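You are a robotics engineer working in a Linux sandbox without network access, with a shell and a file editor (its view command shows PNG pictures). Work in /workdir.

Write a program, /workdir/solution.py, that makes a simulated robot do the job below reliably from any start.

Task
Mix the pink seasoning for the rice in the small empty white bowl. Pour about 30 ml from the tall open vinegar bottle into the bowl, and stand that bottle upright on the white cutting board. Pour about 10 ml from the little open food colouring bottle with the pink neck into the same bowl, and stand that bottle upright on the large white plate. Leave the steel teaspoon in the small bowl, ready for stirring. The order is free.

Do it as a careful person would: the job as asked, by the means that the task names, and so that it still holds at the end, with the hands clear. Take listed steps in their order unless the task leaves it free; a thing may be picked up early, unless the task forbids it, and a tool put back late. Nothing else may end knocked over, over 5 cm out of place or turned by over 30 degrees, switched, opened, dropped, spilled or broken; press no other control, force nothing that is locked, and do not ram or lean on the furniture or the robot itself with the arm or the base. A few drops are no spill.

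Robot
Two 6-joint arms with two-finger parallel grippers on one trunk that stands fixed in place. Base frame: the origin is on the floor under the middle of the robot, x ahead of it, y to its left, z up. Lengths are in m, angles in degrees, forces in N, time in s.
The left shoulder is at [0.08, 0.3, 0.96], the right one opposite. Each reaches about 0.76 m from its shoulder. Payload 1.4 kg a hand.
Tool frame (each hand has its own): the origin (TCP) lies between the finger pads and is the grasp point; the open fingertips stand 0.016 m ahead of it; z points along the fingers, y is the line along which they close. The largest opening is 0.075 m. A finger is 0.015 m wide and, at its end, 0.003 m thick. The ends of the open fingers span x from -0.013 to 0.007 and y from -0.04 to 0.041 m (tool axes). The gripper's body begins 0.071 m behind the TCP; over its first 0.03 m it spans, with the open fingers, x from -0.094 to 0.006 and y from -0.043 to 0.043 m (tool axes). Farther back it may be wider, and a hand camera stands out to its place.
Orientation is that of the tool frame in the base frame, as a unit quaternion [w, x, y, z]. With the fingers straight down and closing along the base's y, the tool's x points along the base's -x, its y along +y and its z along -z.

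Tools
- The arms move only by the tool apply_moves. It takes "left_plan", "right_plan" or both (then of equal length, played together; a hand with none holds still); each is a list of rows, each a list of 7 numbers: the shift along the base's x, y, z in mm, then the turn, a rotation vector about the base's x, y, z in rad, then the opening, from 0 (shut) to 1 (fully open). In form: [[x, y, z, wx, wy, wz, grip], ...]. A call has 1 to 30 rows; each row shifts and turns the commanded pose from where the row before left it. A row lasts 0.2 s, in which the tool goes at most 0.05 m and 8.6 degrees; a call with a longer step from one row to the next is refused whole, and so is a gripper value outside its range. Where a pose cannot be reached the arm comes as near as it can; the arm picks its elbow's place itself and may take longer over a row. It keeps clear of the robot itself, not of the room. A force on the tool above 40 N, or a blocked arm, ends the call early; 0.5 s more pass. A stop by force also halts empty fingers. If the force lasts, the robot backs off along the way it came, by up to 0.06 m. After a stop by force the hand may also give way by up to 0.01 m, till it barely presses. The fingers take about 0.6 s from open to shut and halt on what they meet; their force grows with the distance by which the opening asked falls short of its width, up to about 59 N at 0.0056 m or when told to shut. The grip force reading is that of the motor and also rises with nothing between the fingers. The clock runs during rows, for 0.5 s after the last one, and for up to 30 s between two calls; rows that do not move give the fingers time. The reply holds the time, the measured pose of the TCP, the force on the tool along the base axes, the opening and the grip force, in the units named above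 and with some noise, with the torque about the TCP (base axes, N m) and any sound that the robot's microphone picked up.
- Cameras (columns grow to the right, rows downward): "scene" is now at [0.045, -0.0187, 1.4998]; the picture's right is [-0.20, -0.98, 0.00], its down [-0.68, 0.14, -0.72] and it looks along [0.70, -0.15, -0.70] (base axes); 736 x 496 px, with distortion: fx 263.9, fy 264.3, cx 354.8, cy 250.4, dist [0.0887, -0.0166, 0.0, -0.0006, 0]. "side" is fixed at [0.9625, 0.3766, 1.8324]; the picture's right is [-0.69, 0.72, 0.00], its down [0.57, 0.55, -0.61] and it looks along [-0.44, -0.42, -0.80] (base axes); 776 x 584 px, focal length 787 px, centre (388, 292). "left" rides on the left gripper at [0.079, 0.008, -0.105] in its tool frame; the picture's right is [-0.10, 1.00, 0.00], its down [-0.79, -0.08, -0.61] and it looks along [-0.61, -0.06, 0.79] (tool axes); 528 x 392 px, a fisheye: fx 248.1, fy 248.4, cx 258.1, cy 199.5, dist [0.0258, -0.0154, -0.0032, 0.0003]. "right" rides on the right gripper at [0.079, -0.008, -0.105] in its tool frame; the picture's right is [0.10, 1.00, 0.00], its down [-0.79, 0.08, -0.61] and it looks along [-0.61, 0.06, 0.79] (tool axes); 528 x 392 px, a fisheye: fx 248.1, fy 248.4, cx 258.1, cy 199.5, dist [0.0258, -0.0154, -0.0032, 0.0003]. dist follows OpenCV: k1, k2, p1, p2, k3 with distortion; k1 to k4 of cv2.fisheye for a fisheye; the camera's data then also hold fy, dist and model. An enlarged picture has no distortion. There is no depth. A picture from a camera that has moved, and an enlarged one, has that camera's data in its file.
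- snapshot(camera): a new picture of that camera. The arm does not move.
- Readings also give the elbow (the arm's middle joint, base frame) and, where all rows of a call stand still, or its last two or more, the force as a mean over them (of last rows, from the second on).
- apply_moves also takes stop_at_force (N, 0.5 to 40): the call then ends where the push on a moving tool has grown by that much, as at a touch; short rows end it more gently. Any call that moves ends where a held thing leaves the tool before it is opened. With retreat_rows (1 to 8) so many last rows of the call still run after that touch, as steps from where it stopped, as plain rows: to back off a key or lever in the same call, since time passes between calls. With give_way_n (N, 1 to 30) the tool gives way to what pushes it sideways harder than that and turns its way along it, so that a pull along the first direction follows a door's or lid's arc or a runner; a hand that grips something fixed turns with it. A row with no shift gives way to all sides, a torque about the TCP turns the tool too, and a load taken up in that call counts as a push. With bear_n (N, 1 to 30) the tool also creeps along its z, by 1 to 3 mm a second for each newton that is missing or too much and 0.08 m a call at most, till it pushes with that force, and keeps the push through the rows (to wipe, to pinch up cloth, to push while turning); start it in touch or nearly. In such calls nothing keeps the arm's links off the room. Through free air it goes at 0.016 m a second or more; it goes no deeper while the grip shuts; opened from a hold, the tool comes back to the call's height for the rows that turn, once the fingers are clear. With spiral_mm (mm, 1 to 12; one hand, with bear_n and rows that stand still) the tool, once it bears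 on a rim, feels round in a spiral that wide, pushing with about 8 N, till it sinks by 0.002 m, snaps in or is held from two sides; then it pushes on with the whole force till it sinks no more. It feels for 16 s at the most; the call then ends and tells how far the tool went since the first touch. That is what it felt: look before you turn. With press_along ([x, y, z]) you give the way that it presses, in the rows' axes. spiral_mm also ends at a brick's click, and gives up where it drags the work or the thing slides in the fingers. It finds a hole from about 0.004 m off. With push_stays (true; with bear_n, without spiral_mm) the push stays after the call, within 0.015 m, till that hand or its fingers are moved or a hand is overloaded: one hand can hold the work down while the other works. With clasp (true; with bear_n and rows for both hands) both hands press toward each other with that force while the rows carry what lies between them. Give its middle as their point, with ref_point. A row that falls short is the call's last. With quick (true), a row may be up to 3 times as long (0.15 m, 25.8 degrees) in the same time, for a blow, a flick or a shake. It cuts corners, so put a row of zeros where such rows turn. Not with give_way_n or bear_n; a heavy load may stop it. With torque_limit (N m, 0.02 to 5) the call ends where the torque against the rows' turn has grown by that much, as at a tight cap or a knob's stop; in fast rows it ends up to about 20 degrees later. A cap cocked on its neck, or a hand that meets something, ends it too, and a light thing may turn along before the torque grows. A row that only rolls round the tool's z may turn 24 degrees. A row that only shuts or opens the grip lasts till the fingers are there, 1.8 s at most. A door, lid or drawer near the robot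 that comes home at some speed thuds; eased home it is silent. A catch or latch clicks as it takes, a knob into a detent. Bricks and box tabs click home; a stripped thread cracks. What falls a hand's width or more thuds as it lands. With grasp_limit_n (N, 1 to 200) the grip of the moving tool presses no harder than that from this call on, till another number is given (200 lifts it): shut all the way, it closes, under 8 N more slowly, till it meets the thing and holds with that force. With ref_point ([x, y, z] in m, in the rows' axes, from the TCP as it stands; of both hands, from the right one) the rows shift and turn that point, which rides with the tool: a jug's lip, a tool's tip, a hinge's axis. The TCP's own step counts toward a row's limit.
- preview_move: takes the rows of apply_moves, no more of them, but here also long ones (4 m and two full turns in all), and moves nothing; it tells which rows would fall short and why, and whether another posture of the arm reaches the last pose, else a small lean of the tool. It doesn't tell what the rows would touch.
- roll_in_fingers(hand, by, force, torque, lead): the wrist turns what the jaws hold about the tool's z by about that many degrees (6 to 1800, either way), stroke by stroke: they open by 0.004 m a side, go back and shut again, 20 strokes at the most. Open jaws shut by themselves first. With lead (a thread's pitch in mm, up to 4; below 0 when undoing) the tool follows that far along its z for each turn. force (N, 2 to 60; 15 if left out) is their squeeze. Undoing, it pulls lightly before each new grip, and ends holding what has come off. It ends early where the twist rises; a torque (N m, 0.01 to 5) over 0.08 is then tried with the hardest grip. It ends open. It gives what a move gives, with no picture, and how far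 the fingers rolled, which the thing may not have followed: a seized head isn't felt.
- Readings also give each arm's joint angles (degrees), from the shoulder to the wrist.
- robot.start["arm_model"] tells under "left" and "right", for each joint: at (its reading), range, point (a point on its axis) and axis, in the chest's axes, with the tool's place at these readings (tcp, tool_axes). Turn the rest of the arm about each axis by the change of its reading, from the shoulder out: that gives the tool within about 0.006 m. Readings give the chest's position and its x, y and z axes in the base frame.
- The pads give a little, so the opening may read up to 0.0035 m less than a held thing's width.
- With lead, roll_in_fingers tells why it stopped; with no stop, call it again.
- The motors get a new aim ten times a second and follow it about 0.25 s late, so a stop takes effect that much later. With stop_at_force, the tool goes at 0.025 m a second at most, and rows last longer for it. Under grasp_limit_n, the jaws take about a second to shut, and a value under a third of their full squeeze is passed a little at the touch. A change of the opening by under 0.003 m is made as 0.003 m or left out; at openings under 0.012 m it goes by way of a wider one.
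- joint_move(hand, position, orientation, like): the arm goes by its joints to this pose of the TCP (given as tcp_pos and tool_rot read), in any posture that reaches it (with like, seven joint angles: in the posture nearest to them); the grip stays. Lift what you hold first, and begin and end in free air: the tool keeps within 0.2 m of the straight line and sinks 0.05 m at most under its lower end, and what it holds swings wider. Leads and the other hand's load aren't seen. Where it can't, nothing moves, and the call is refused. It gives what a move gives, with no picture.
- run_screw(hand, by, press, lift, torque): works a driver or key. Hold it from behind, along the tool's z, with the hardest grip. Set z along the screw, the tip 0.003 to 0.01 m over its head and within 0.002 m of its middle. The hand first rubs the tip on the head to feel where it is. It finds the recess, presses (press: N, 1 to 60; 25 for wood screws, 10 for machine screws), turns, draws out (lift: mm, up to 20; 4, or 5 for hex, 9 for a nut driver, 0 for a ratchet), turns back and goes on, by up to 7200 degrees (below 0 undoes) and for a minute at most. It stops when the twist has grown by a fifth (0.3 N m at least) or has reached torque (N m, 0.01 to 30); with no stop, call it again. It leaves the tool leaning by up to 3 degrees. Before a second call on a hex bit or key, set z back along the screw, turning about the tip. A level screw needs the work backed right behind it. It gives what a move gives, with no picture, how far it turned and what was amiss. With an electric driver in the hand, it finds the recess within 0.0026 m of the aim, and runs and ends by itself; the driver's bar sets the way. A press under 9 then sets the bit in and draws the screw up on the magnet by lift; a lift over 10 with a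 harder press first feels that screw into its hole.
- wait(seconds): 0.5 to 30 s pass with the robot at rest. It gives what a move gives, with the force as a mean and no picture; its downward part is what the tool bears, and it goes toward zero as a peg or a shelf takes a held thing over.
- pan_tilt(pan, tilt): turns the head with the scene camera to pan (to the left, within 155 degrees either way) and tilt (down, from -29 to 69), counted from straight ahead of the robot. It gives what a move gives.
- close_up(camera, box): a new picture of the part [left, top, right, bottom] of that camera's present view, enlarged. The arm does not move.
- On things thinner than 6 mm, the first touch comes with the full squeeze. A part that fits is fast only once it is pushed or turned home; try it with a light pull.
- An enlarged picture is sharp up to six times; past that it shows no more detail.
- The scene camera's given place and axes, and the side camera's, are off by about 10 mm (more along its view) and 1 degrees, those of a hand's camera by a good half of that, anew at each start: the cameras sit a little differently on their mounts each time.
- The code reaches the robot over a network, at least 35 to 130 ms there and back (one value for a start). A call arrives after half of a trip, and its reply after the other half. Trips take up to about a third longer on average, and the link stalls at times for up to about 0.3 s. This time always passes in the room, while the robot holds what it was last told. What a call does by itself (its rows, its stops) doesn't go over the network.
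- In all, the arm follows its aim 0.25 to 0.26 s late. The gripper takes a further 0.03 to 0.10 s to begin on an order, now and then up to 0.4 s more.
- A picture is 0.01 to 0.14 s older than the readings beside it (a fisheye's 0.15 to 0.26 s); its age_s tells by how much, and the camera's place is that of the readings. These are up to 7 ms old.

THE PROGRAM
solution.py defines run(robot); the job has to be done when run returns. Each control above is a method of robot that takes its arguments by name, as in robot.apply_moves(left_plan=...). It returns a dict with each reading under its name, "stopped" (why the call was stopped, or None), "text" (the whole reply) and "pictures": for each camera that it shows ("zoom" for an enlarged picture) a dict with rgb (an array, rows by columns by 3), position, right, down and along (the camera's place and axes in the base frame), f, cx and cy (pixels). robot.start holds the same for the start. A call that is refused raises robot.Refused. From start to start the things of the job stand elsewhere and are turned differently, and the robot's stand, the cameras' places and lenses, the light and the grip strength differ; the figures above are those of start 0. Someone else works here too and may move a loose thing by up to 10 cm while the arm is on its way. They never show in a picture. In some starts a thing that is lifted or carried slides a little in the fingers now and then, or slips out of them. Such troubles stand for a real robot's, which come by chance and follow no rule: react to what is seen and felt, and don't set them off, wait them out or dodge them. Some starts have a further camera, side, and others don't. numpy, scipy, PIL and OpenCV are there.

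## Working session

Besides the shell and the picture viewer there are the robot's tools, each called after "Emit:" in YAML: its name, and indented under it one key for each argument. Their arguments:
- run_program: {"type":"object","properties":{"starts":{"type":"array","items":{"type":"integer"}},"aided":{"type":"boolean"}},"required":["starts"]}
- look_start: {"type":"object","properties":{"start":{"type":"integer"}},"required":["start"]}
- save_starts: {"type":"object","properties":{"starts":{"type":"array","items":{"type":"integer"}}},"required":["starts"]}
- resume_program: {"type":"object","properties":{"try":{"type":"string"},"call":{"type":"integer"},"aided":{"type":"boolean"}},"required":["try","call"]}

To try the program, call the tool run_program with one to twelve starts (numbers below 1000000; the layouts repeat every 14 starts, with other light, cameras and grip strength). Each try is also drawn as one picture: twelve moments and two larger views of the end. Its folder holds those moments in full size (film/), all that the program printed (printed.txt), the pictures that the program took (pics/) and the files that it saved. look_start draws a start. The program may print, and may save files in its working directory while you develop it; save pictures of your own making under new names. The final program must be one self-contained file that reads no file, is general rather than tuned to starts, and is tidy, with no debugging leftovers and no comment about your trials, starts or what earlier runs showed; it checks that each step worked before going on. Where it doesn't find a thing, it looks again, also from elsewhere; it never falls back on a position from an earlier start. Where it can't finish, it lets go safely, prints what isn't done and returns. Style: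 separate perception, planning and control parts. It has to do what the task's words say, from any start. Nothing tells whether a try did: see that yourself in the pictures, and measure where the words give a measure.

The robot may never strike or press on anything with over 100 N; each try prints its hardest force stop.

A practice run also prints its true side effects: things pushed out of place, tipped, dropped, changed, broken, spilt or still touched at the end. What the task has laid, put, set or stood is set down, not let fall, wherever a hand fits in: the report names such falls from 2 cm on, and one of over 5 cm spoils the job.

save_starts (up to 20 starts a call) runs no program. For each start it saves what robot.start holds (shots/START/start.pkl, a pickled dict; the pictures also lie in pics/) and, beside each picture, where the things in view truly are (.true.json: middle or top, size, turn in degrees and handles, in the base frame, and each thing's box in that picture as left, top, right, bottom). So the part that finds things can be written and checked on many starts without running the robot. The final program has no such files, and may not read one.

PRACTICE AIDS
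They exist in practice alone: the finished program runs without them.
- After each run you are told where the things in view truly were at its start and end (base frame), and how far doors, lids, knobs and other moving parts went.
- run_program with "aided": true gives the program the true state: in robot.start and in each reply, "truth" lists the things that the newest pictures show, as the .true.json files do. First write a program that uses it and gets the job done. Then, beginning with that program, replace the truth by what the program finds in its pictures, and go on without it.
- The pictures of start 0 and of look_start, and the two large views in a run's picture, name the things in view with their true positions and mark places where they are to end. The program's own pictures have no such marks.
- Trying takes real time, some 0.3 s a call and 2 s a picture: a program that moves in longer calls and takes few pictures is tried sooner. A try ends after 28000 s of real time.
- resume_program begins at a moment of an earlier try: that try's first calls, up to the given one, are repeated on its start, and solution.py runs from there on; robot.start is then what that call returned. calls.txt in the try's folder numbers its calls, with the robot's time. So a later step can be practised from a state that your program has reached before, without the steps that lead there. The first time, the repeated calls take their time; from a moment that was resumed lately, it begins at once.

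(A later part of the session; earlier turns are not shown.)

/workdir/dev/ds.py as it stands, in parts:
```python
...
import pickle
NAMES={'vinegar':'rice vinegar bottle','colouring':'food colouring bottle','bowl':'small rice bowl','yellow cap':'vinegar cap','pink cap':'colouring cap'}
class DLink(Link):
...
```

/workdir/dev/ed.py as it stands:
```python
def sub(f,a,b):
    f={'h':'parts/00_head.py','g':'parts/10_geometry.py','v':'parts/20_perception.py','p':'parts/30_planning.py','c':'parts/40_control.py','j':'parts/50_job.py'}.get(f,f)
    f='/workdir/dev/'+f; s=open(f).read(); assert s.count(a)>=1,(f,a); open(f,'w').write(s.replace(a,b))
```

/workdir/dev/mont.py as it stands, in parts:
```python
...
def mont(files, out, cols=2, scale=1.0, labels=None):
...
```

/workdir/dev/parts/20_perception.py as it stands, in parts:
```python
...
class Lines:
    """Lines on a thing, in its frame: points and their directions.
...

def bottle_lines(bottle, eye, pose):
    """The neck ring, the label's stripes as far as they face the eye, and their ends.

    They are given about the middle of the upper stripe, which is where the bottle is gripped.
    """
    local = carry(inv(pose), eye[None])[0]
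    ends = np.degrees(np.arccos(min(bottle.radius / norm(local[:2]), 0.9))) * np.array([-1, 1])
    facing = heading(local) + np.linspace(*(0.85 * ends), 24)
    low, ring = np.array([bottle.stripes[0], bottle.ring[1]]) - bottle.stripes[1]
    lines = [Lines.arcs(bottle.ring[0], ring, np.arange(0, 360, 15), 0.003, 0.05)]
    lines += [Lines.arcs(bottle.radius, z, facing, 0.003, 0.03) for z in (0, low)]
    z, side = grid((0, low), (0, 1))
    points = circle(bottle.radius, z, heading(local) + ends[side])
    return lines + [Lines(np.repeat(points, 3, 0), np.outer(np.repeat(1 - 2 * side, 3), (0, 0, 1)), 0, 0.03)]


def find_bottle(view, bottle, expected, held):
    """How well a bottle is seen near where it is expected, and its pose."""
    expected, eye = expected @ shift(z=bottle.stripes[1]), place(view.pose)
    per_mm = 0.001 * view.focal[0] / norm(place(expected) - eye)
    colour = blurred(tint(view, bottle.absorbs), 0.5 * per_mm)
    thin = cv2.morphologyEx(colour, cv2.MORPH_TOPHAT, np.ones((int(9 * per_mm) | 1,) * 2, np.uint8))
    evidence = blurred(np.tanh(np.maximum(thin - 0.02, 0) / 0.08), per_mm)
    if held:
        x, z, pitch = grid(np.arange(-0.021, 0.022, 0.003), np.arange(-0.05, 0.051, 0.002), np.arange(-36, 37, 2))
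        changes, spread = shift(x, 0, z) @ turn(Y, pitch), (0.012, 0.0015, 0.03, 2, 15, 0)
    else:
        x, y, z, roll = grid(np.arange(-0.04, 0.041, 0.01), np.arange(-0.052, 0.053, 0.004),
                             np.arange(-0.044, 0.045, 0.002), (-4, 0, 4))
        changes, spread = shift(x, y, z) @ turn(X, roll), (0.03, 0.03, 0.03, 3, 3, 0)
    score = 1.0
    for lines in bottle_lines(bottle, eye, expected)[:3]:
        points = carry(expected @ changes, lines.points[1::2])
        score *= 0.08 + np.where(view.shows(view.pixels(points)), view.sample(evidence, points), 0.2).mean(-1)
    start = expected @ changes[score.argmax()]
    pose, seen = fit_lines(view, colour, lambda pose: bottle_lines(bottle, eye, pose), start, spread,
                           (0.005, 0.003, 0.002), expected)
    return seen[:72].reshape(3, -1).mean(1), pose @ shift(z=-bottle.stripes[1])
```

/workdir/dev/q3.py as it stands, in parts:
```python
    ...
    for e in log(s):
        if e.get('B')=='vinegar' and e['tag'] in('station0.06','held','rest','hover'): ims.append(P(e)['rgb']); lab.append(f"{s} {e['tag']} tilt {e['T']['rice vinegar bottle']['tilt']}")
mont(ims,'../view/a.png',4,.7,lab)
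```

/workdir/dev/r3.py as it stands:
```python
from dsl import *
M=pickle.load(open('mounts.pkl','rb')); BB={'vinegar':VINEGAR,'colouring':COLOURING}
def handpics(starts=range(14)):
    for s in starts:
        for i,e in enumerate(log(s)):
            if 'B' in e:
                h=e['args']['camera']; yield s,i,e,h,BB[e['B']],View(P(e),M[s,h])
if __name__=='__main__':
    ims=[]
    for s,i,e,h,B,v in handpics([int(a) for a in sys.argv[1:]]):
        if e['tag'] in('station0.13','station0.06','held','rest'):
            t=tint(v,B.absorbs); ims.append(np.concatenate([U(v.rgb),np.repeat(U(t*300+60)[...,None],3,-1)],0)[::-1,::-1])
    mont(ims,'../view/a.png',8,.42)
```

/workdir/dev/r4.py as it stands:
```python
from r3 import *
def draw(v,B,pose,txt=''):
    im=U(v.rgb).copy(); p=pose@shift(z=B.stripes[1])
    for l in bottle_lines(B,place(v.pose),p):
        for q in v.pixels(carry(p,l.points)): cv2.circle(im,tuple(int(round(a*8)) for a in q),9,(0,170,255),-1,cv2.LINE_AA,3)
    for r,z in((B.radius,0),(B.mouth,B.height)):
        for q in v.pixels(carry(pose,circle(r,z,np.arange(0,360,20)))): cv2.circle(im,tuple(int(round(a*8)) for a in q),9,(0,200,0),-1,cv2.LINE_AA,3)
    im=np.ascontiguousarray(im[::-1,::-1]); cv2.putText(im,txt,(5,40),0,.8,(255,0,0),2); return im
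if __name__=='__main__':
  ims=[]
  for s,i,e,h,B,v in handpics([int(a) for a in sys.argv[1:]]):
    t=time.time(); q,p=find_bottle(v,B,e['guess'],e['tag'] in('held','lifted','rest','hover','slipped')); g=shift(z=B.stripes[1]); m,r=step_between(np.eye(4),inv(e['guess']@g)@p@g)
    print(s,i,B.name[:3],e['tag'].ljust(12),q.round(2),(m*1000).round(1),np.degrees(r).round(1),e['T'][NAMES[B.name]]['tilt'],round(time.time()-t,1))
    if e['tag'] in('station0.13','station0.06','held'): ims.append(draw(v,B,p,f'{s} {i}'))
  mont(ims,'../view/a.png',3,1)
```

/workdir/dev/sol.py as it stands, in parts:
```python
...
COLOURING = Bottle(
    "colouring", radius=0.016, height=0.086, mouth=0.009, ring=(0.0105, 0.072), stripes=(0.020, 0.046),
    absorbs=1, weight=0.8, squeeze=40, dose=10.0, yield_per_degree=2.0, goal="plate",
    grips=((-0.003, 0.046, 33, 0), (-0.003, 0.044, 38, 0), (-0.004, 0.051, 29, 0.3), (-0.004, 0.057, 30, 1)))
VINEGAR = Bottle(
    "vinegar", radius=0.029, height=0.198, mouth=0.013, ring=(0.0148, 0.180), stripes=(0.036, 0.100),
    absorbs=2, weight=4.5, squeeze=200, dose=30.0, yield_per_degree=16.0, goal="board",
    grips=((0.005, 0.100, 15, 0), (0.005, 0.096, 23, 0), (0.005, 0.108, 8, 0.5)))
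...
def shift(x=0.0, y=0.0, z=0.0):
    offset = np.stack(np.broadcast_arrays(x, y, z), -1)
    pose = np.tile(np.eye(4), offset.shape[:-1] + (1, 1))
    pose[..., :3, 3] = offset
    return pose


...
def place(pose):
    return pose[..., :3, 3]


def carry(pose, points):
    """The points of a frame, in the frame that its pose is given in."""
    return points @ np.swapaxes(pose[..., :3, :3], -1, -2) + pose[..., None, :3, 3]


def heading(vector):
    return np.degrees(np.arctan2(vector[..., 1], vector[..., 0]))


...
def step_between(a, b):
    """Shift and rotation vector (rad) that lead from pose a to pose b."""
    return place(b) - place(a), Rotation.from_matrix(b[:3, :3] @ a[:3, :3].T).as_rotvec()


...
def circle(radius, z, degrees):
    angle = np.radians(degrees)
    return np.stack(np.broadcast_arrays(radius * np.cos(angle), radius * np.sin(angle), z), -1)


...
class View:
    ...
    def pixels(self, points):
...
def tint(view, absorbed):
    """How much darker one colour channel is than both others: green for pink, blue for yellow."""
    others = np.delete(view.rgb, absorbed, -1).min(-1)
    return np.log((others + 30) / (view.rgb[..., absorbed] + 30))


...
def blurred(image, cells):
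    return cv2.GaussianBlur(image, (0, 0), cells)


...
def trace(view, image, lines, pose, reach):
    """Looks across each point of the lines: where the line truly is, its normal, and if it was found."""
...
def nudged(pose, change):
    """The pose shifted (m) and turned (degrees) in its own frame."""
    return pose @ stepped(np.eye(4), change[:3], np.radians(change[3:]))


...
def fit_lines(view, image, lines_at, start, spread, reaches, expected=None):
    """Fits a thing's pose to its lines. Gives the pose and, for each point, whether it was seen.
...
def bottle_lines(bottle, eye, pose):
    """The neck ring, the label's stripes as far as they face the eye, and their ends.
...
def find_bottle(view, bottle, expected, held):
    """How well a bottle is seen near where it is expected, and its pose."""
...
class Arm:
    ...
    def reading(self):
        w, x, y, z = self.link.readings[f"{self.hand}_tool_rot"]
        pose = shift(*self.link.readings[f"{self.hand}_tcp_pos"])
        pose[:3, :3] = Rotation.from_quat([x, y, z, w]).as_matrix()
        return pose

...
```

View /workdir/view/a.png

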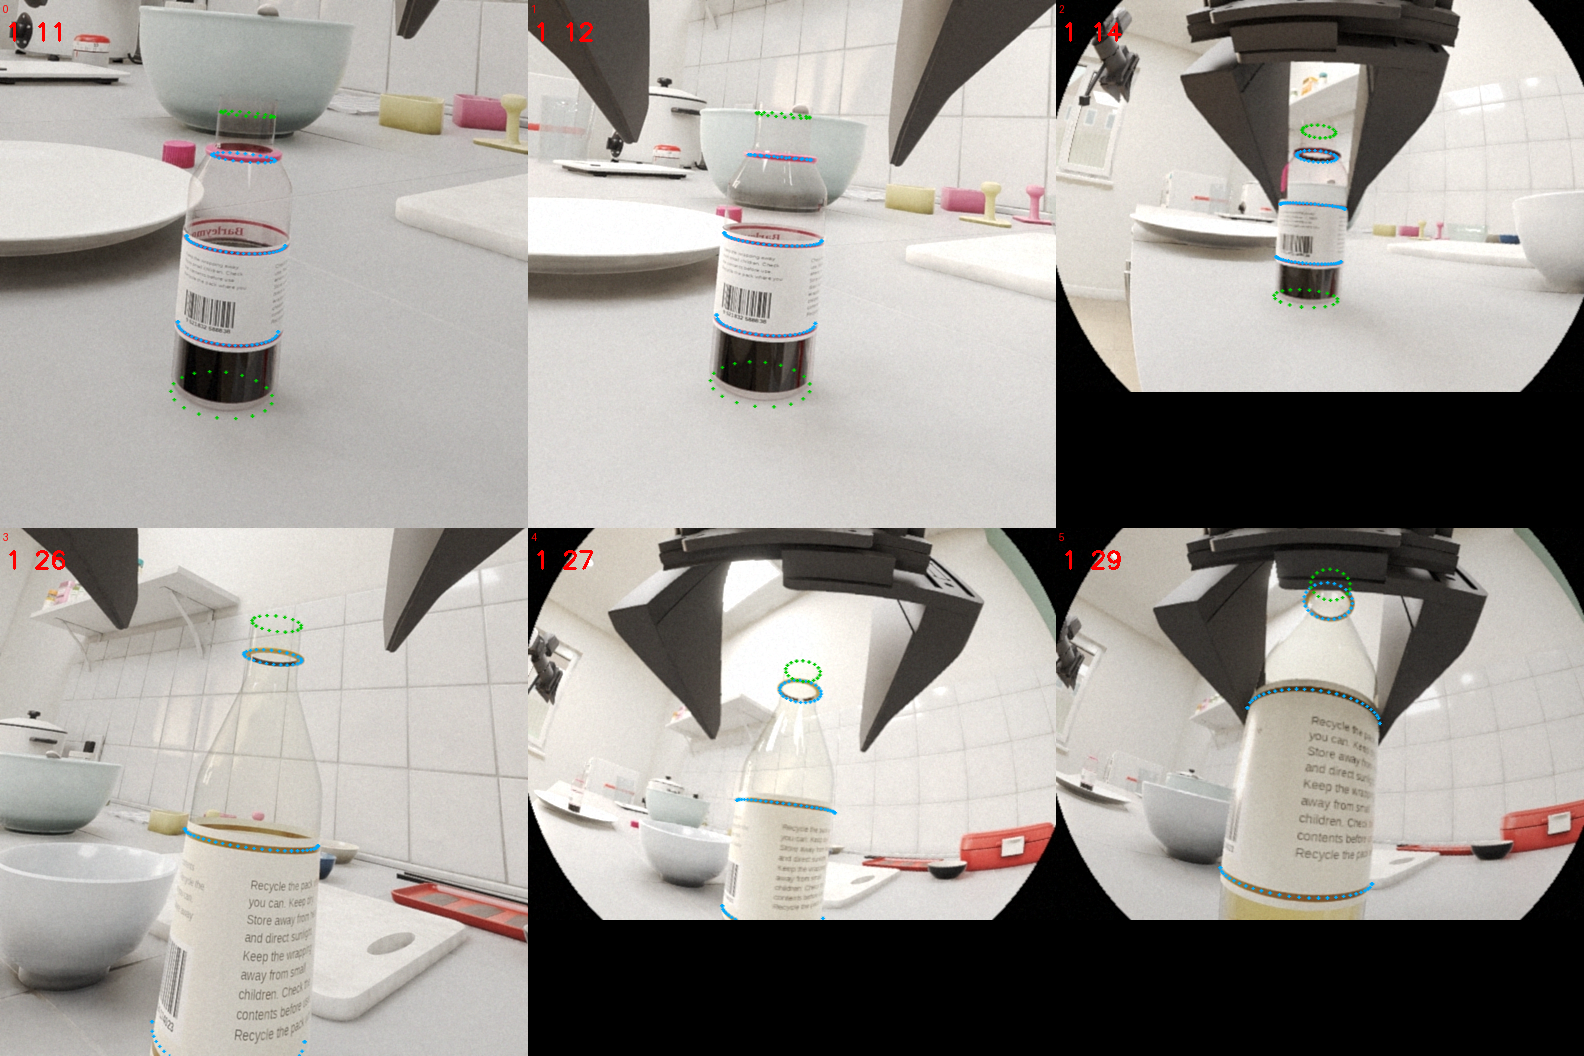

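```bash
cd /workdir/dev; cat > r5.py <<'E'
from r4 import *
from scipy.optimize import least_squares
import dataclasses
print(log(1)[5]['T']['food colouring bottle'],log(1)[5]['T']['rice vinegar bottle'])
for B in(COLOURING,VINEGAR):
  pics=[(s,i,e,v) for s,i,e,h,b,v in handpics() if b is B and (e['tag'] in('station0.13','station0.06') if B is COLOURING else e['tag'] in('station0.06','station0.0','held'))]
  poses=[find_bottle(v,B,e['guess'],e['tag']=='held')[1]@shift(z=B.stripes[1]) for s,i,e,v in pics]
  ims=[blurred(tint(v,B.absorbs)-.5*np.log(v.rgb[...,B.absorbs]+30),.7) for s,i,e,v in pics]
  d=np.array([*B.ring,B.stripes[0]])
  def mk(d): return dataclasses.replace(B,ring=tuple(d[:2]),stripes=(d[2],B.stripes[1]))
  for it in range(5):
    H=np.zeros((3,3));g=np.zeros(3); rms=[]
    for k,((s,i,e,v),im) in enumerate(zip(pics,ims)):
        b=mk(d); eye=place(v.pose); ex=e['guess']@shift(z=B.stripes[1])
        poses[k],seen=fit_lines(v,im,lambda p:bottle_lines(b,eye,p),poses[k],(.03,.03,.03,3,3,0),(.003,.002),ex); p=poses[k]
        if seen.mean()<.6: continue
        T=[trace(v,im,l,p,.002) for l in bottle_lines(b,eye,p)]; t,n,f=(np.concatenate(c) for c in zip(*T))
        def mis(x):
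            pts=np.concatenate([l.points for l in bottle_lines(mk(d+x[5:]*1e-3),eye,p)]); return ((v.pixels(carry(nudged(p,np.r_[x[:3]*1e-3,x[3:5],0]),pts))-t)*n).sum(-1)*f*1000
        m=mis(np.zeros(8)); J=np.array([(mis(u*1e-3)-m)/1e-3 for u in np.eye(8)]); w=1/(1+(m/.7)**2)**2; A=(J*w)@J.T+np.diag([0,0,0,.05,.05,0,0,0]); r=(J*w)@m
        K=A[5:,:5]@inv(A[:5,:5]); H+=A[5:,5:]-K@A[:5,5:]; g+=r[5:]-K@r[:5]; rms.append(np.median(abs(m[f])))
    d=d-np.linalg.solve(H,g)*1e-3; print(B.name,(d*1000).round(2),len(rms),np.mean(rms).round(2))
E
python3 r5.py
```

```text
{'name': 'food colouring bottle', 'centre': [0.42, 0.016, 0.943], 'size': [0.032, 0.032, 0.086], 'yaw': 169.0, 'tilt': 0, 'foot_top_z': [0.9, 0.986]} {'name': 'rice vinegar bottle', 'centre': [0.526, -0.28, 0.999], 'size': [0.058, 0.058, 0.198], 'yaw': 117.0, 'tilt': 0, 'foot_top_z': [0.9, 1.098]}
colouring [10.16 73.03 19.09] 13 0.27
colouring [ 9.8  73.97 18.28] 15 0.23
colouring [ 9.34 74.68 17.58] 18 0.24
colouring [ 9.01 75.21 17.04] 15 0.19
colouring [ 8.71 75.62 16.69] 15 0.19
vinegar [ 14.58 180.09  34.59] 28 0.18
vinegar [ 14.26 180.18  33.55] 28 0.14
vinegar [ 13.98 180.54  32.86] 34 0.14
vinegar [ 13.93 180.86  32.49] 34 0.1
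vinegar [ 13.94 181.06  32.27] 34 0.09
```

```bash
cd /workdir/dev; cat > r6.py <<'E'
from r4 import *
import dataclasses
B=dataclasses.replace(COLOURING,ring=(.011,.0705),stripes=(.0175,.0445))
ims=[]
for s,i,e,h,b,v in handpics([1,3,7,9]):
    if b is COLOURING and e['tag'] in('station0.13','station0.06'):
        q,p=find_bottle(v,B,e['guess'],False); im=draw(v,B,p); c=v.pixels(place(p@shift(z=.043))); x,y=(np.array(im.shape[1::-1])-1-c).astype(int)
        ims.append(cv2.resize(np.pad(im,((200,200),(200,200),(0,0)))[y+200-180:y+200+180,x+200-70:x+200+70],None,fx=1.6,fy=1.6,interpolation=cv2.INTER_CUBIC)); print(q)
mont(ims,'../view/a.png',8)
E
python3 r6.py
```

```text
[0.292 0.917 0.875]
[0.875 0.833 0.875]
[0.5   0.833 1.   ]
[0.958 0.792 1.   ]
[0.417 0.917 0.958]
[1.    0.917 0.958]
[0.333 0.917 0.958]
[1.    0.708 1.   ]
```

View /workdir/view/a.png

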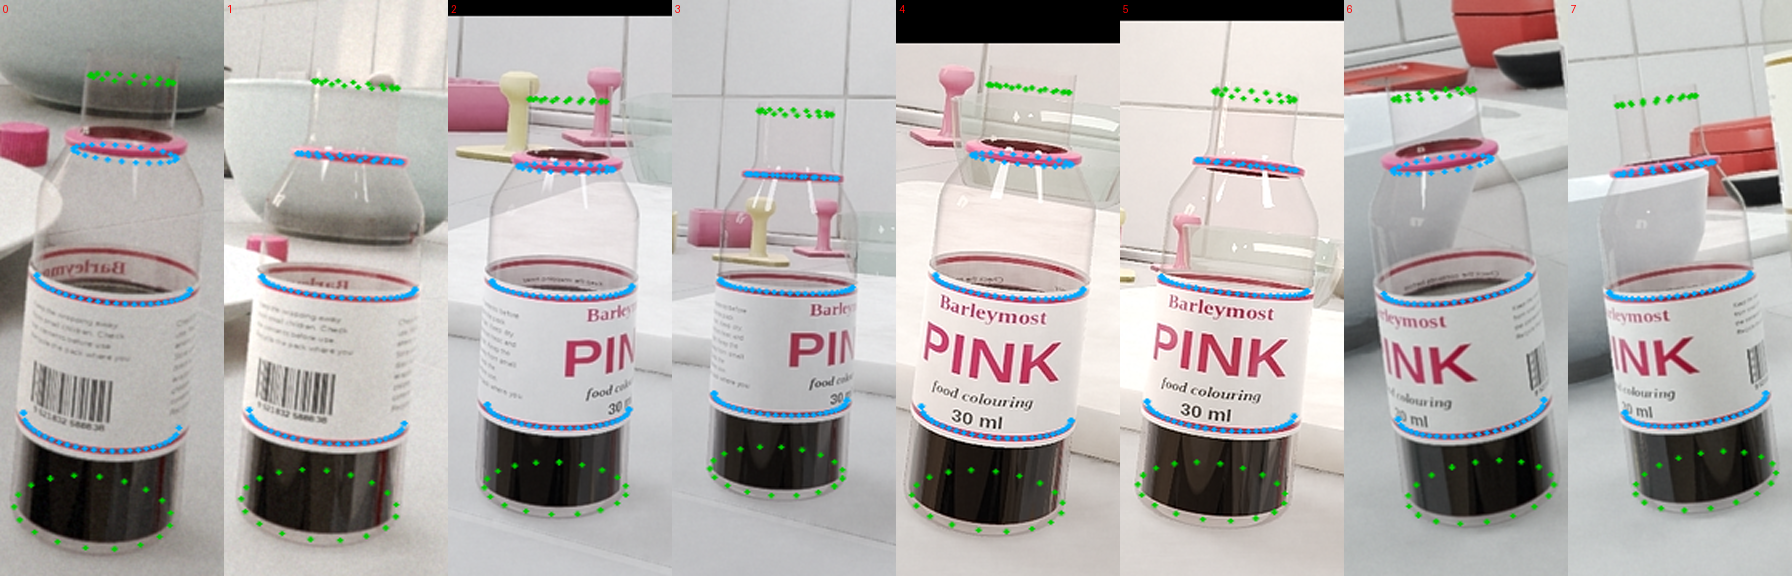

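```bash
cd /workdir/dev; python3 - <<'E'
from ed import sub
s=open('parts/20_perception.py').read()
i=s.index('def bottle_lines'); j=s.index('def find_bottle')
s=s[:i]+'''def bottle_lines(bottle, eye, pose):
    """The neck ring and the label's two stripes, as far as they face the eye, and their ends.

    They are given about the middle of the upper stripe, which is where the bottle is gripped.
    """
    local = carry(inv(pose), eye[None])[0]
    arcs, ends = [], []
    for radius, height in (bottle.ring, *((bottle.radius, z) for z in bottle.stripes)):
        span = np.degrees(np.arccos(min(radius / norm(local[:2]), 0.9))) * np.array([-1, 1])
        z = height - bottle.stripes[1]
        arcs.append(Lines.arcs(radius, z, heading(local) + np.linspace(*(0.85 * span), 24), 0.003, 0.03))
        ends += 3 * [Lines(circle(radius, z, heading(local) + span), np.array([(0, 0, 1), (0, 0, -1)]))]
    return arcs + ends


'''+s[j:]
open('parts/20_perception.py','w').write(s)
sub('h','ring=(0.0105, 0.072), stripes=(0.020, 0.046)','ring=(0.0115, 0.0705), stripes=(0.0175, 0.0445)')
sub('h','ring=(0.0148, 0.180), stripes=(0.036, 0.100)','ring=(0.0148, 0.181), stripes=(0.0322, 0.100)')
E
sed -i 's/tint(v,B.absorbs)-.5\*np.log(v.rgb\[...,B.absorbs\]+30)/tint(v,B.absorbs)/; s/for it in range(5)/for it in range(4)/' r5.py; python3 r5.py | tail -8
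cat > r7.py <<'E'
from r4 import *
R={}
for s,i,e,h,B,v in handpics():
    if e['tag'].startswith('station'):
        q,p=find_bottle(v,B,e['guess'],False); g=shift(z=B.stripes[1]); m,r=step_between(np.eye(4),inv(e['guess']@g)@p@g); R.setdefault((B.name,s),[]).append((q,m*1000,np.degrees(r)))
for k in sorted(R): print(k[0][:3],k[1],' | '.join(' '.join('%d'%min(9,a*10) for a in q)+' '+' '.join('%5.1f'%a for a in np.r_[m,r[:2]]) for q,m,r in R[k]))
E
python3 r7.py
```

```text
colouring [11.21 70.14 18.94] 28 0.21
colouring [10.96 70.21 19.23] 28 0.11
colouring [10.66 70.72 18.94] 27 0.09
colouring [10.31 71.37 18.45] 28 0.1
vinegar [ 13.98 182.57  31.13] 16 0.11
vinegar [ 13.82 182.79  30.87] 18 0.09
vinegar [ 13.7  182.93  30.81] 18 0.09
vinegar [ 13.61 183.13  30.72] 20 0.1
col 0 9 7 7   2.8   6.5 -10.4  -0.8  -4.6 | 9 8 8   9.9   5.1  -9.4  -0.5  -1.4 | 8 1 0  12.4   3.5  -5.9  -3.6  -0.1
col 1 9 7 7   1.3  -1.2  -7.3   0.9  -6.3 | 9 8 8   8.6  -1.9  -7.4   0.4  -2.0 | 9 3 1   9.1  -3.0  -5.5   2.4   3.6
col 2 9 8 7  11.4   4.0  -1.8   2.1  -3.8 | 9 8 8  14.0   2.2  -0.5   2.4  -2.6 | 8 2 0  15.1  -1.7   1.0  -2.3   2.6
col 3 9 9 7  14.3   2.6   7.6  -1.9  -3.2 | 9 9 7  13.6   2.7   7.2  -1.7  -2.0 | 6 2 3  12.8   1.7   7.6   0.9  -2.2
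col 4 9 8 8   8.0   8.5  -7.9   1.7  -2.6 | 9 9 9  13.7   7.3  -7.3   1.8  -0.8 | 8 3 0  15.3   4.1  -5.4  -2.5   0.2
col 5 9 7 7   9.5  -4.7   4.4  -1.7  -5.4 | 9 6 9  11.1  -1.1   5.1  -1.6  -3.0 | 8 0 0  17.6  -0.6   8.7   2.6  -1.8
col 6 9 7 7  12.7   2.5   5.5   3.5  -4.8 | 9 7 5  13.2  -0.3   4.4   1.9  -3.5 | 5 5 4  13.8   0.6   4.1   1.1  -0.8
col 7 9 9 8   9.8   4.5  17.1   1.9  -5.6 | 9 9 8   9.9   4.0  15.5   1.8  -3.1 | 9 5 0   5.8   6.2  14.4   1.6  -0.6
col 8 9 7 7   8.2   5.4  -5.8   1.9  -5.5 | 9 8 8  13.6   2.1  -5.2   1.6  -3.0 | 5 1 0  14.8  -1.1  -3.5   1.7   1.0
col 9 9 8 7   1.5  -2.2  -3.0  -2.5  -5.2 | 9 9 6   9.4   0.1  -3.8  -2.3  -1.4 | 7 2 0   9.1  -0.8  -2.8   1.7   4.5
col 10 9 9 7  11.4   7.5   7.4  -2.7  -2.7 | 9 9 8  12.6   3.9   7.5  -2.9   0.8 | 9 7 4  10.5   2.8   7.9  -3.9   0.3
col 11 9 7 7   0.0   2.6 -19.2  -0.3  -3.3 | 9 7 6  10.5   4.2 -17.6  -0.9   0.1 | 7 0 0  18.8   5.1 -13.5  -4.0   0.0
col 12 9 9 8   5.1  -2.5  -8.0  -1.1  -3.1 | 9 9 6  10.1   2.0  -7.3  -0.4  -0.1 | 9 9 9  11.9   3.7  -5.3  -0.8   2.0
col 13 9 8 6  11.5  -8.5  17.2  -1.4  -6.1 | 8 7 3  11.8  -4.9  13.8  -1.8  -2.7 | 3 3 0   8.7  -0.8  12.8  -2.5  -6.2
vin 0 9 0 9  -5.1   6.4  18.0  -0.5  -2.2 | 9 2 9  -5.9   3.8  16.3  -0.2  -2.4 | 5 2 2  40.3   7.6  -6.6   5.9   2.2
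vin 1 8 0 9   6.3   2.9  -4.7   1.3  -0.3 | 9 1 7   4.5  -0.7  -6.2   0.2   1.5 | 6 9 9   5.0  -0.7  -5.1   0.7   1.9
vin 2 9 9 9   3.2   3.8   1.8   0.9  -0.4 | 9 9 9   3.3   0.1   1.2   0.9  -0.3 | 2 9 7  20.5  -2.7  -3.1  -0.4   3.9
vin 3 9 9 9   2.2  -3.0   8.7  -2.9  -1.1 | 9 9 9   2.1  -0.9   6.8  -2.8  -0.8 | 0 9 8   1.2   0.5   6.4  -1.4  -1.6
vin 4 9 0 9   6.7  12.8 -16.2   4.0   2.7 | 9 0 9   9.6   5.2 -13.1   4.0   2.6 | 9 5 9  10.6   1.3 -11.5   4.1   2.7
vin 5 9 5 9   3.5  -0.9  -4.3   1.5   1.2 | 9 9 9   4.3  -0.9  -3.7   1.5   1.5 | 2 7 2   5.7  -5.4  -3.3  -3.2   3.8
vin 6 9 0 9  -0.5   5.0  11.3   2.5  -1.3 | 9 2 8  -1.2   3.5   9.2   2.7  -1.4 | 2 2 4  43.2  13.2  40.8  -3.1   1.5
vin 7 9 0 9  -0.7   0.4  15.6   1.0  -1.9 | 9 3 9  -1.1   3.0  12.8   1.3  -2.0 | 3 9 8  -2.9   5.0  11.6   1.2  -1.4
vin 8 9 9 9   3.9   8.6   0.7   1.1   0.3 | 9 9 9   5.2   6.6   1.3   1.2   0.6 | 0 9 1   6.7  -7.0  -0.5  -0.7   5.9
vin 9 9 9 9  -2.2   9.4   6.9   3.2  -1.2 | 9 9 8  -3.0   5.5   5.6   3.2  -0.9 | 1 9 2  10.9   3.4   1.3   4.0   0.4
vin 10 9 7 9   0.6  -4.6  12.6  -5.7  -1.7 | 9 9 8   0.1  -1.5  10.5  -5.4  -1.5 | 5 9 8  -1.5   0.1   8.7  -4.8  -1.8
vin 11 9 9 9  -5.7   1.7  27.4   4.9  -3.8 | 9 9 9  -7.0  -1.8  23.9   4.4  -3.9 | 0 9 8  -9.8  -4.2  20.7   3.6  -4.8
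vin 12 9 0 9   3.3   0.5   0.0  -0.8   0.4 | 9 9 9   4.1   0.1   0.8  -0.5   0.2 | 2 9 8   4.0   0.4   1.4  -0.3   0.3
vin 13 9 9 9   3.7 -14.8  23.4  -1.6  -3.7 | 9 9 8   1.7 -11.2  19.4  -1.3  -3.4 | 0 9 8  -0.8  -9.7  16.6  -1.4  -3.7
```

```bash
cd /workdir/dev; cat > r8.py <<'E'
from r4 import *
from scipy.optimize import least_squares
import dataclasses
for B in(COLOURING,VINEGAR):
  G={}
  for s,i,e,h,b,v in handpics():
    if b is B and e['tag'] in('station0.13','station0.06'):
        p=find_bottle(v,B,e['guess'],False)[1]@shift(z=B.stripes[1]); G.setdefault(s,[]).append((v,p,reading(e,h),e))
  d=np.array([*B.ring,B.stripes[0],B.radius])
  def mk(d): return dataclasses.replace(B,ring=tuple(d[:2]),stripes=(d[2],B.stripes[1]),radius=d[3])
  X0={s:np.zeros(12) for s in G}
  for it in range(6):
    H=np.zeros((4,4));g=np.zeros(4);rm=[]
    for s,gg in G.items():
        rel=inv(gg[0][2])@gg[1][2]  # tool2 in tool1
        def poses(x):
            p2=nudged(gg[1][1],np.r_[x[:3]*1e-3,x[3:5],0]); k=nudged(np.eye(4),np.r_[0,0,0,x[5:8]]); return [nudged(inv(k)@rel@k,np.r_[x[8:11]*1e-3,0,x[11],0])@p2,p2]
        x0=X0[s]; T=[]
        for (v,p0,_,e),p in zip(gg,poses(x0) if it else [a[1] for a in gg]):
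            ti=blurred(tint(v,B.absorbs),.8); ls=bottle_lines(mk(d),place(v.pose),p)
            T.append([np.concatenate(c) for c in zip(*[trace(v,ti,l,p,.002) for l in ls])]+[p])
        def mis(x):
            o=[]
            for (v,*_),(t,n,f,pl),p in zip(gg,T,poses(x[:12])):
                pts=np.concatenate([l.points for l in bottle_lines(mk(d+x[12:]*1e-3),place(v.pose),pl)]); o.append(((v.pixels(carry(p,pts))-t)*n).sum(-1)*f*1000/.25)
            return np.r_[np.concatenate(o),x[5:8]/3,x[8:11]/.7,x[11]/.3]
        x0=least_squares(lambda x:mis(np.r_[x,0,0,0,0]),x0,loss='soft_l1',f_scale=2).x; X0[s]=x0; x=np.r_[x0,0,0,0,0]
        m=mis(x); J=np.array([(mis(x+u*1e-3)-m)/1e-3 for u in np.eye(16)]); w=1/(1+(m/3)**2); A=(J*w)@J.T; r=(J*w)@m
        K=A[12:,:12]@inv(A[:12,:12]); H+=A[12:,12:]-K@A[:12,12:]; g+=r[12:]-K@r[:12]; rm.append(np.r_[np.sqrt(np.mean(m**2)),x0[8:12]])
    d=d-np.linalg.solve(H,g)*1e-3; print(B.name,(d*1000).round(2),np.mean(rm,0).round(2),np.sqrt(np.diag(inv(H))).round(2))
E
python3 r8.py
```

```text
colouring [10.16 69.92 19.88 15.09] [ 1.16  0.05  0.01 -0.58 -0.24] [0.1  0.1  0.12 0.09]
colouring [ 9.35 69.96 20.26 14.86] [ 0.98  0.05 -0.   -1.09 -0.02] [0.07 0.1  0.1  0.11]
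colouring [ 9.   69.93 20.02 14.72] [ 0.85  0.02  0.01 -0.25  0.05] [0.05 0.08 0.09 0.07]
colouring [ 8.79 70.03 20.08 14.21] [ 1.32  0.02  0.02 -0.    0.12] [0.05 0.08 0.09 0.05]
colouring [ 8.71 70.05 20.04 14.23] [ 1.16  0.02  0.01 -0.17  0.06] [0.04 0.08 0.09 0.05]
colouring [ 8.59 70.03 20.13 14.  ] [1.3  0.01 0.01 0.08 0.07] [0.04 0.08 0.08 0.05]
vinegar [ 13.2  181.44  32.45  28.44] [ 2.04 -0.11  0.04 -0.23 -0.18] [0.06 0.23 0.21 0.1 ]
vinegar [ 12.78 181.58  32.42  28.3 ] [ 1.32 -0.04  0.04 -0.06  0.02] [0.05 0.23 0.21 0.1 ]
vinegar [ 12.54 181.63  32.5   28.24] [ 1.12 -0.03  0.04 -0.    0.04] [0.04 0.23 0.21 0.1 ]
vinegar [ 12.4  181.62  32.59  28.16] [ 1.08 -0.01  0.04  0.04  0.06] [0.04 0.23 0.21 0.1 ]
vinegar [ 12.33 181.63  32.62  28.12] [ 1.09 -0.02  0.04  0.03  0.07] [0.04 0.23 0.21 0.1 ]
vinegar [ 12.28 181.63  32.66  28.1 ] [ 1.08 -0.02  0.04  0.02  0.08] [0.04 0.23 0.21 0.1 ]
```

```bash
cd /workdir/dev; python3 - <<'E'
from ed import sub
sub('h','radius=0.016, height=0.086, mouth=0.009, ring=(0.0115, 0.0705), stripes=(0.0175, 0.0445)','radius=0.0153, height=0.086, mouth=0.009, ring=(0.0105, 0.0672), stripes=(0.0168, 0.0417)')
sub('h','ring=(0.0148, 0.181), stripes=(0.0322, 0.100)','ring=(0.0142, 0.1815), stripes=(0.0326, 0.100)')
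sub('v','Lines(circle(radius, z, heading(local) + span)','Lines(circle(radius - 0.0014, z, heading(local) + span)')
E
cat > r7.py <<'E'
from r4 import *
R={}; last=None; ims=[]
for s,i,e,h,B,v in handpics():
    g=shift(z=B.stripes[1]); held=not e['tag'].startswith('station')
    if e['tag'] in('released',): continue
    if B is COLOURING and e['name']=='snapshot': continue
    if e['tag']=='station0.13': ex=e['guess']
    elif held: ex=last
    else: ex=inv(reading(e,h))@lr@last
    q,p=find_bottle(v,B,ex,held); m,r=step_between(np.eye(4),inv(e['guess']@g)@p@g); R.setdefault((B.name,s),[]).append((q,m*1000,np.degrees(r),e['T'][NAMES[B.name]]['tilt']))
    last=p; lr=reading(e,h)
    if np.sort(q)[1]<.5: ims.append(draw(v,B,p,f'{s} {i}'))
for k in sorted(R): print(k[0][:3],'%2d'%k[1],'|'.join(''.join('%d'%min(9,a*10) for a in q)+''.join('%3.0f'%a for a in m)+''.join('%5.1f'%a for a in r[:2])+' %d'%t*(t>0) for q,m,r,t in R[k]))
if ims: mont(ims[:12],'../view/a.png',4,.7)
E
python3 r7.py
```

```text
col  0 988 -2  6 -8 -0.8  1.8|988  2  5 -6 -0.8  2.9
col  1 978 -1 -1 -6  0.5  0.5|988  2 -3 -5 -0.3  2.6
col  2 999  4  4  1  2.4  1.5|999  5  3  2  2.8  1.4
col  3 997  5  2 11 -1.5  1.0|997  4  2 10 -1.3  1.4
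col  4 999  1  9 -5  2.0  2.4|999  5  6 -4  1.9  3.4
col  5 989  3 -5  7 -1.6  0.4|958  3 -2  8 -1.7  0.4
col  6 987  4  2  9  3.1 -0.0|964  4 -0  7  2.2 -0.1
col  7 998  2  4 20  1.8 -1.3|997  1  3 18  1.6 -0.6
col  8 988  3  6 -3  1.6  0.4|989  5  2 -2  1.3  1.2
col  9 988 -3 -2 -1 -2.3  0.9|997  1  0 -1 -2.6  2.7
col 10 997  2  7 11 -2.9  1.6|997  2  4 10 -4.0  3.6
col 11 977 -3  3-17 -0.6  3.4|976  3  4-14 -1.0  4.9
col 12 999 -1 -2 -5 -1.1  2.5|996  2  2 -4 -1.2  3.5
col 13 976  2 -8 20 -1.3 -1.6|974  2 -3 16 -1.8 -2.4
vin  0 909 -4  8 18  0.3 -2.7|929 -6  4 16 -0.3 -2.3|497 -8  2 14 -0.2 -2.4|275  2  6  6 -0.3  6.0|442 15  4 -4 -1.4 19.7 1|492 34  7  1 -0.2  8.8 61|393 56 10 -7  0.4  8.5 2
vin  1 809  6  2 -5  0.9  0.7|918  5 -0 -6  0.4  1.5|699  5 -1 -5  0.6  1.6|599  4 -0 -3  0.4  1.6|599  4 -0 -3  0.4  1.6|699  4 -1 -2 -0.0  1.4 60|599  4 -0 -3  0.3  1.4
vin  2 999  3  4  2  0.9  0.1|999  3  0  1  0.9 -0.1|399  2 -2  1  1.1 -0.3|296 19 -1 -5 -1.3  4.5 1|295 20 -1 -5 -1.9  4.3 1|295 22 -1 -5 -2.0  3.9 61|296 19 -0 -5 -1.6  4.4 2
vin  3 999  2 -3  8 -2.9 -0.5|999  2 -1  7 -2.8 -0.6|098  1  1  6 -2.7 -1.4|097  1 -1  4  0.5 -0.8 1|097  0 -1  4 -0.5 -1.5 2|099  2 -0  4 -0.7 -1.8 58|098 -0 -1  3  0.1 -3.1 3
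vin  4 909  8 14-16  4.8  2.5|909 10  5-13  4.0  2.3|959 10  1-12  4.1  2.6|958 10  1-12  4.5  3.0|958 10  1-12  4.2  3.0 1|999 17  4-13  7.0-14.2 49|999 15  2-12  7.1-14.3 17
vin  5 959  3 -1 -5  1.5  1.7|999  4 -1 -4  1.5  1.7|199  4 -0 -3  1.5  2.2|099  3  1 -5  1.3  2.1|099  2  0 -5  0.3  1.8 1|255  9  0 -8  2.7  4.7 55|364 10  4 -9  1.9  4.8 8
vin  6 909  1  6 12  2.8 -2.3|928 -2  3  9  2.6 -1.3|094 11  4  4  1.6  0.6|272 12  4  1  1.1  5.4 2|294 12  3  2  1.7  5.3 3|284 13  5  2  2.8  4.8 61|432 33  7-12  2.9 21.9 2
vin  7 909  1  0 16  1.3 -2.4|939 -2  3 13  1.2 -1.8|298 -3  5 11  1.8 -2.0|098 -5  1  8 -2.0 -2.5|249 -5  1  1 -1.5 14.4 1|099 -6  1  8 -0.3 -3.3 58|249 -5  1  1 -2.3 14.3
vin  8 999  4  9  0  1.1  0.8|999  5  7  1  1.1  0.8|388  5  2  1 -0.4  1.0|393 23  1 -4  2.3  5.0 1|394 23  2 -4  3.1  5.1 1|272 25  7 -2  6.1  3.3 59|442 45  6-25  1.7 30.3
vin  9 999 -2  9  7  3.1 -0.7|998 -4  5  5  3.1 -0.7|182  7  6  2  3.6 -3.2|440 31  4-18  4.5 26.8 2|509  0  1-65  0.8 -1.0 2|509 -0 -3-63  0.5 -1.4 63|609 -1  1-65  1.1 -0.4 3
vin 10 979  0 -5 12 -5.6 -1.2|998 -1 -2 10 -5.4 -1.4|598 -2  0  8 -5.2 -1.7|302-11 -2-50 -3.9 27.9 4|709 15  1-62 -0.9  0.7 6|509 17  1-61 -0.6 -0.3 57|409 14  5-63  0.2  0.6 6
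vin 11 999 -6  2 27  4.9 -3.3|999 -8 -2 24  4.3 -3.7|098-10 -4 20  3.7 -5.3|096-10 -1 19  3.2 -5.9 3|207-27 -3-36 -1.6 19.4 4|206-37 -4-42  0.3 21.4 63|527-60 -7-59 -1.1 59.3 7
vin 12 909  4  0  0 -0.8  0.1|999  3 -0  1 -0.6  0.4|398  3  1  1 -0.6  0.5|247  0  1 -8 -2.7 15.7 1|257 -0  0 -8 -2.4 16.0 1|346 -1 -4 -6 -1.5 15.6 60|247  0 -0 -8 -1.2 16.2 1
vin 13 999  3-15 23 -1.5 -3.2|998  1-11 19 -1.3 -3.2|098 -1 -9 16 -1.7 -3.7|046 -5 -7 14  7.5-11.2 1|097 -3 -1 12  1.8 -3.5 1|099 -4  0 12  0.7 -4.1 60|097 -3 -1 12  0.3 -4.1 1
```

```bash
cd /workdir/dev; cat > r9.py <<'E'
from r4 import *
ims=[]
for s,i,e,h,B,v in handpics([0,2,6,8,9,12]):
    if B is VINEGAR and e['tag']=='held':
        q,p=find_bottle(v,B,e['guess'],True); t=np.repeat(U(tint(v,2)*300+60)[::-1,::-1,None],3,-1); ims.append(np.concatenate([draw(v,B,p,f'{s} {i}')[:,120:400],t[:,120:400]],0))
mont(ims,'../view/a.png',6,1)
E
python3 r9.py
```

```text
(no output)
```

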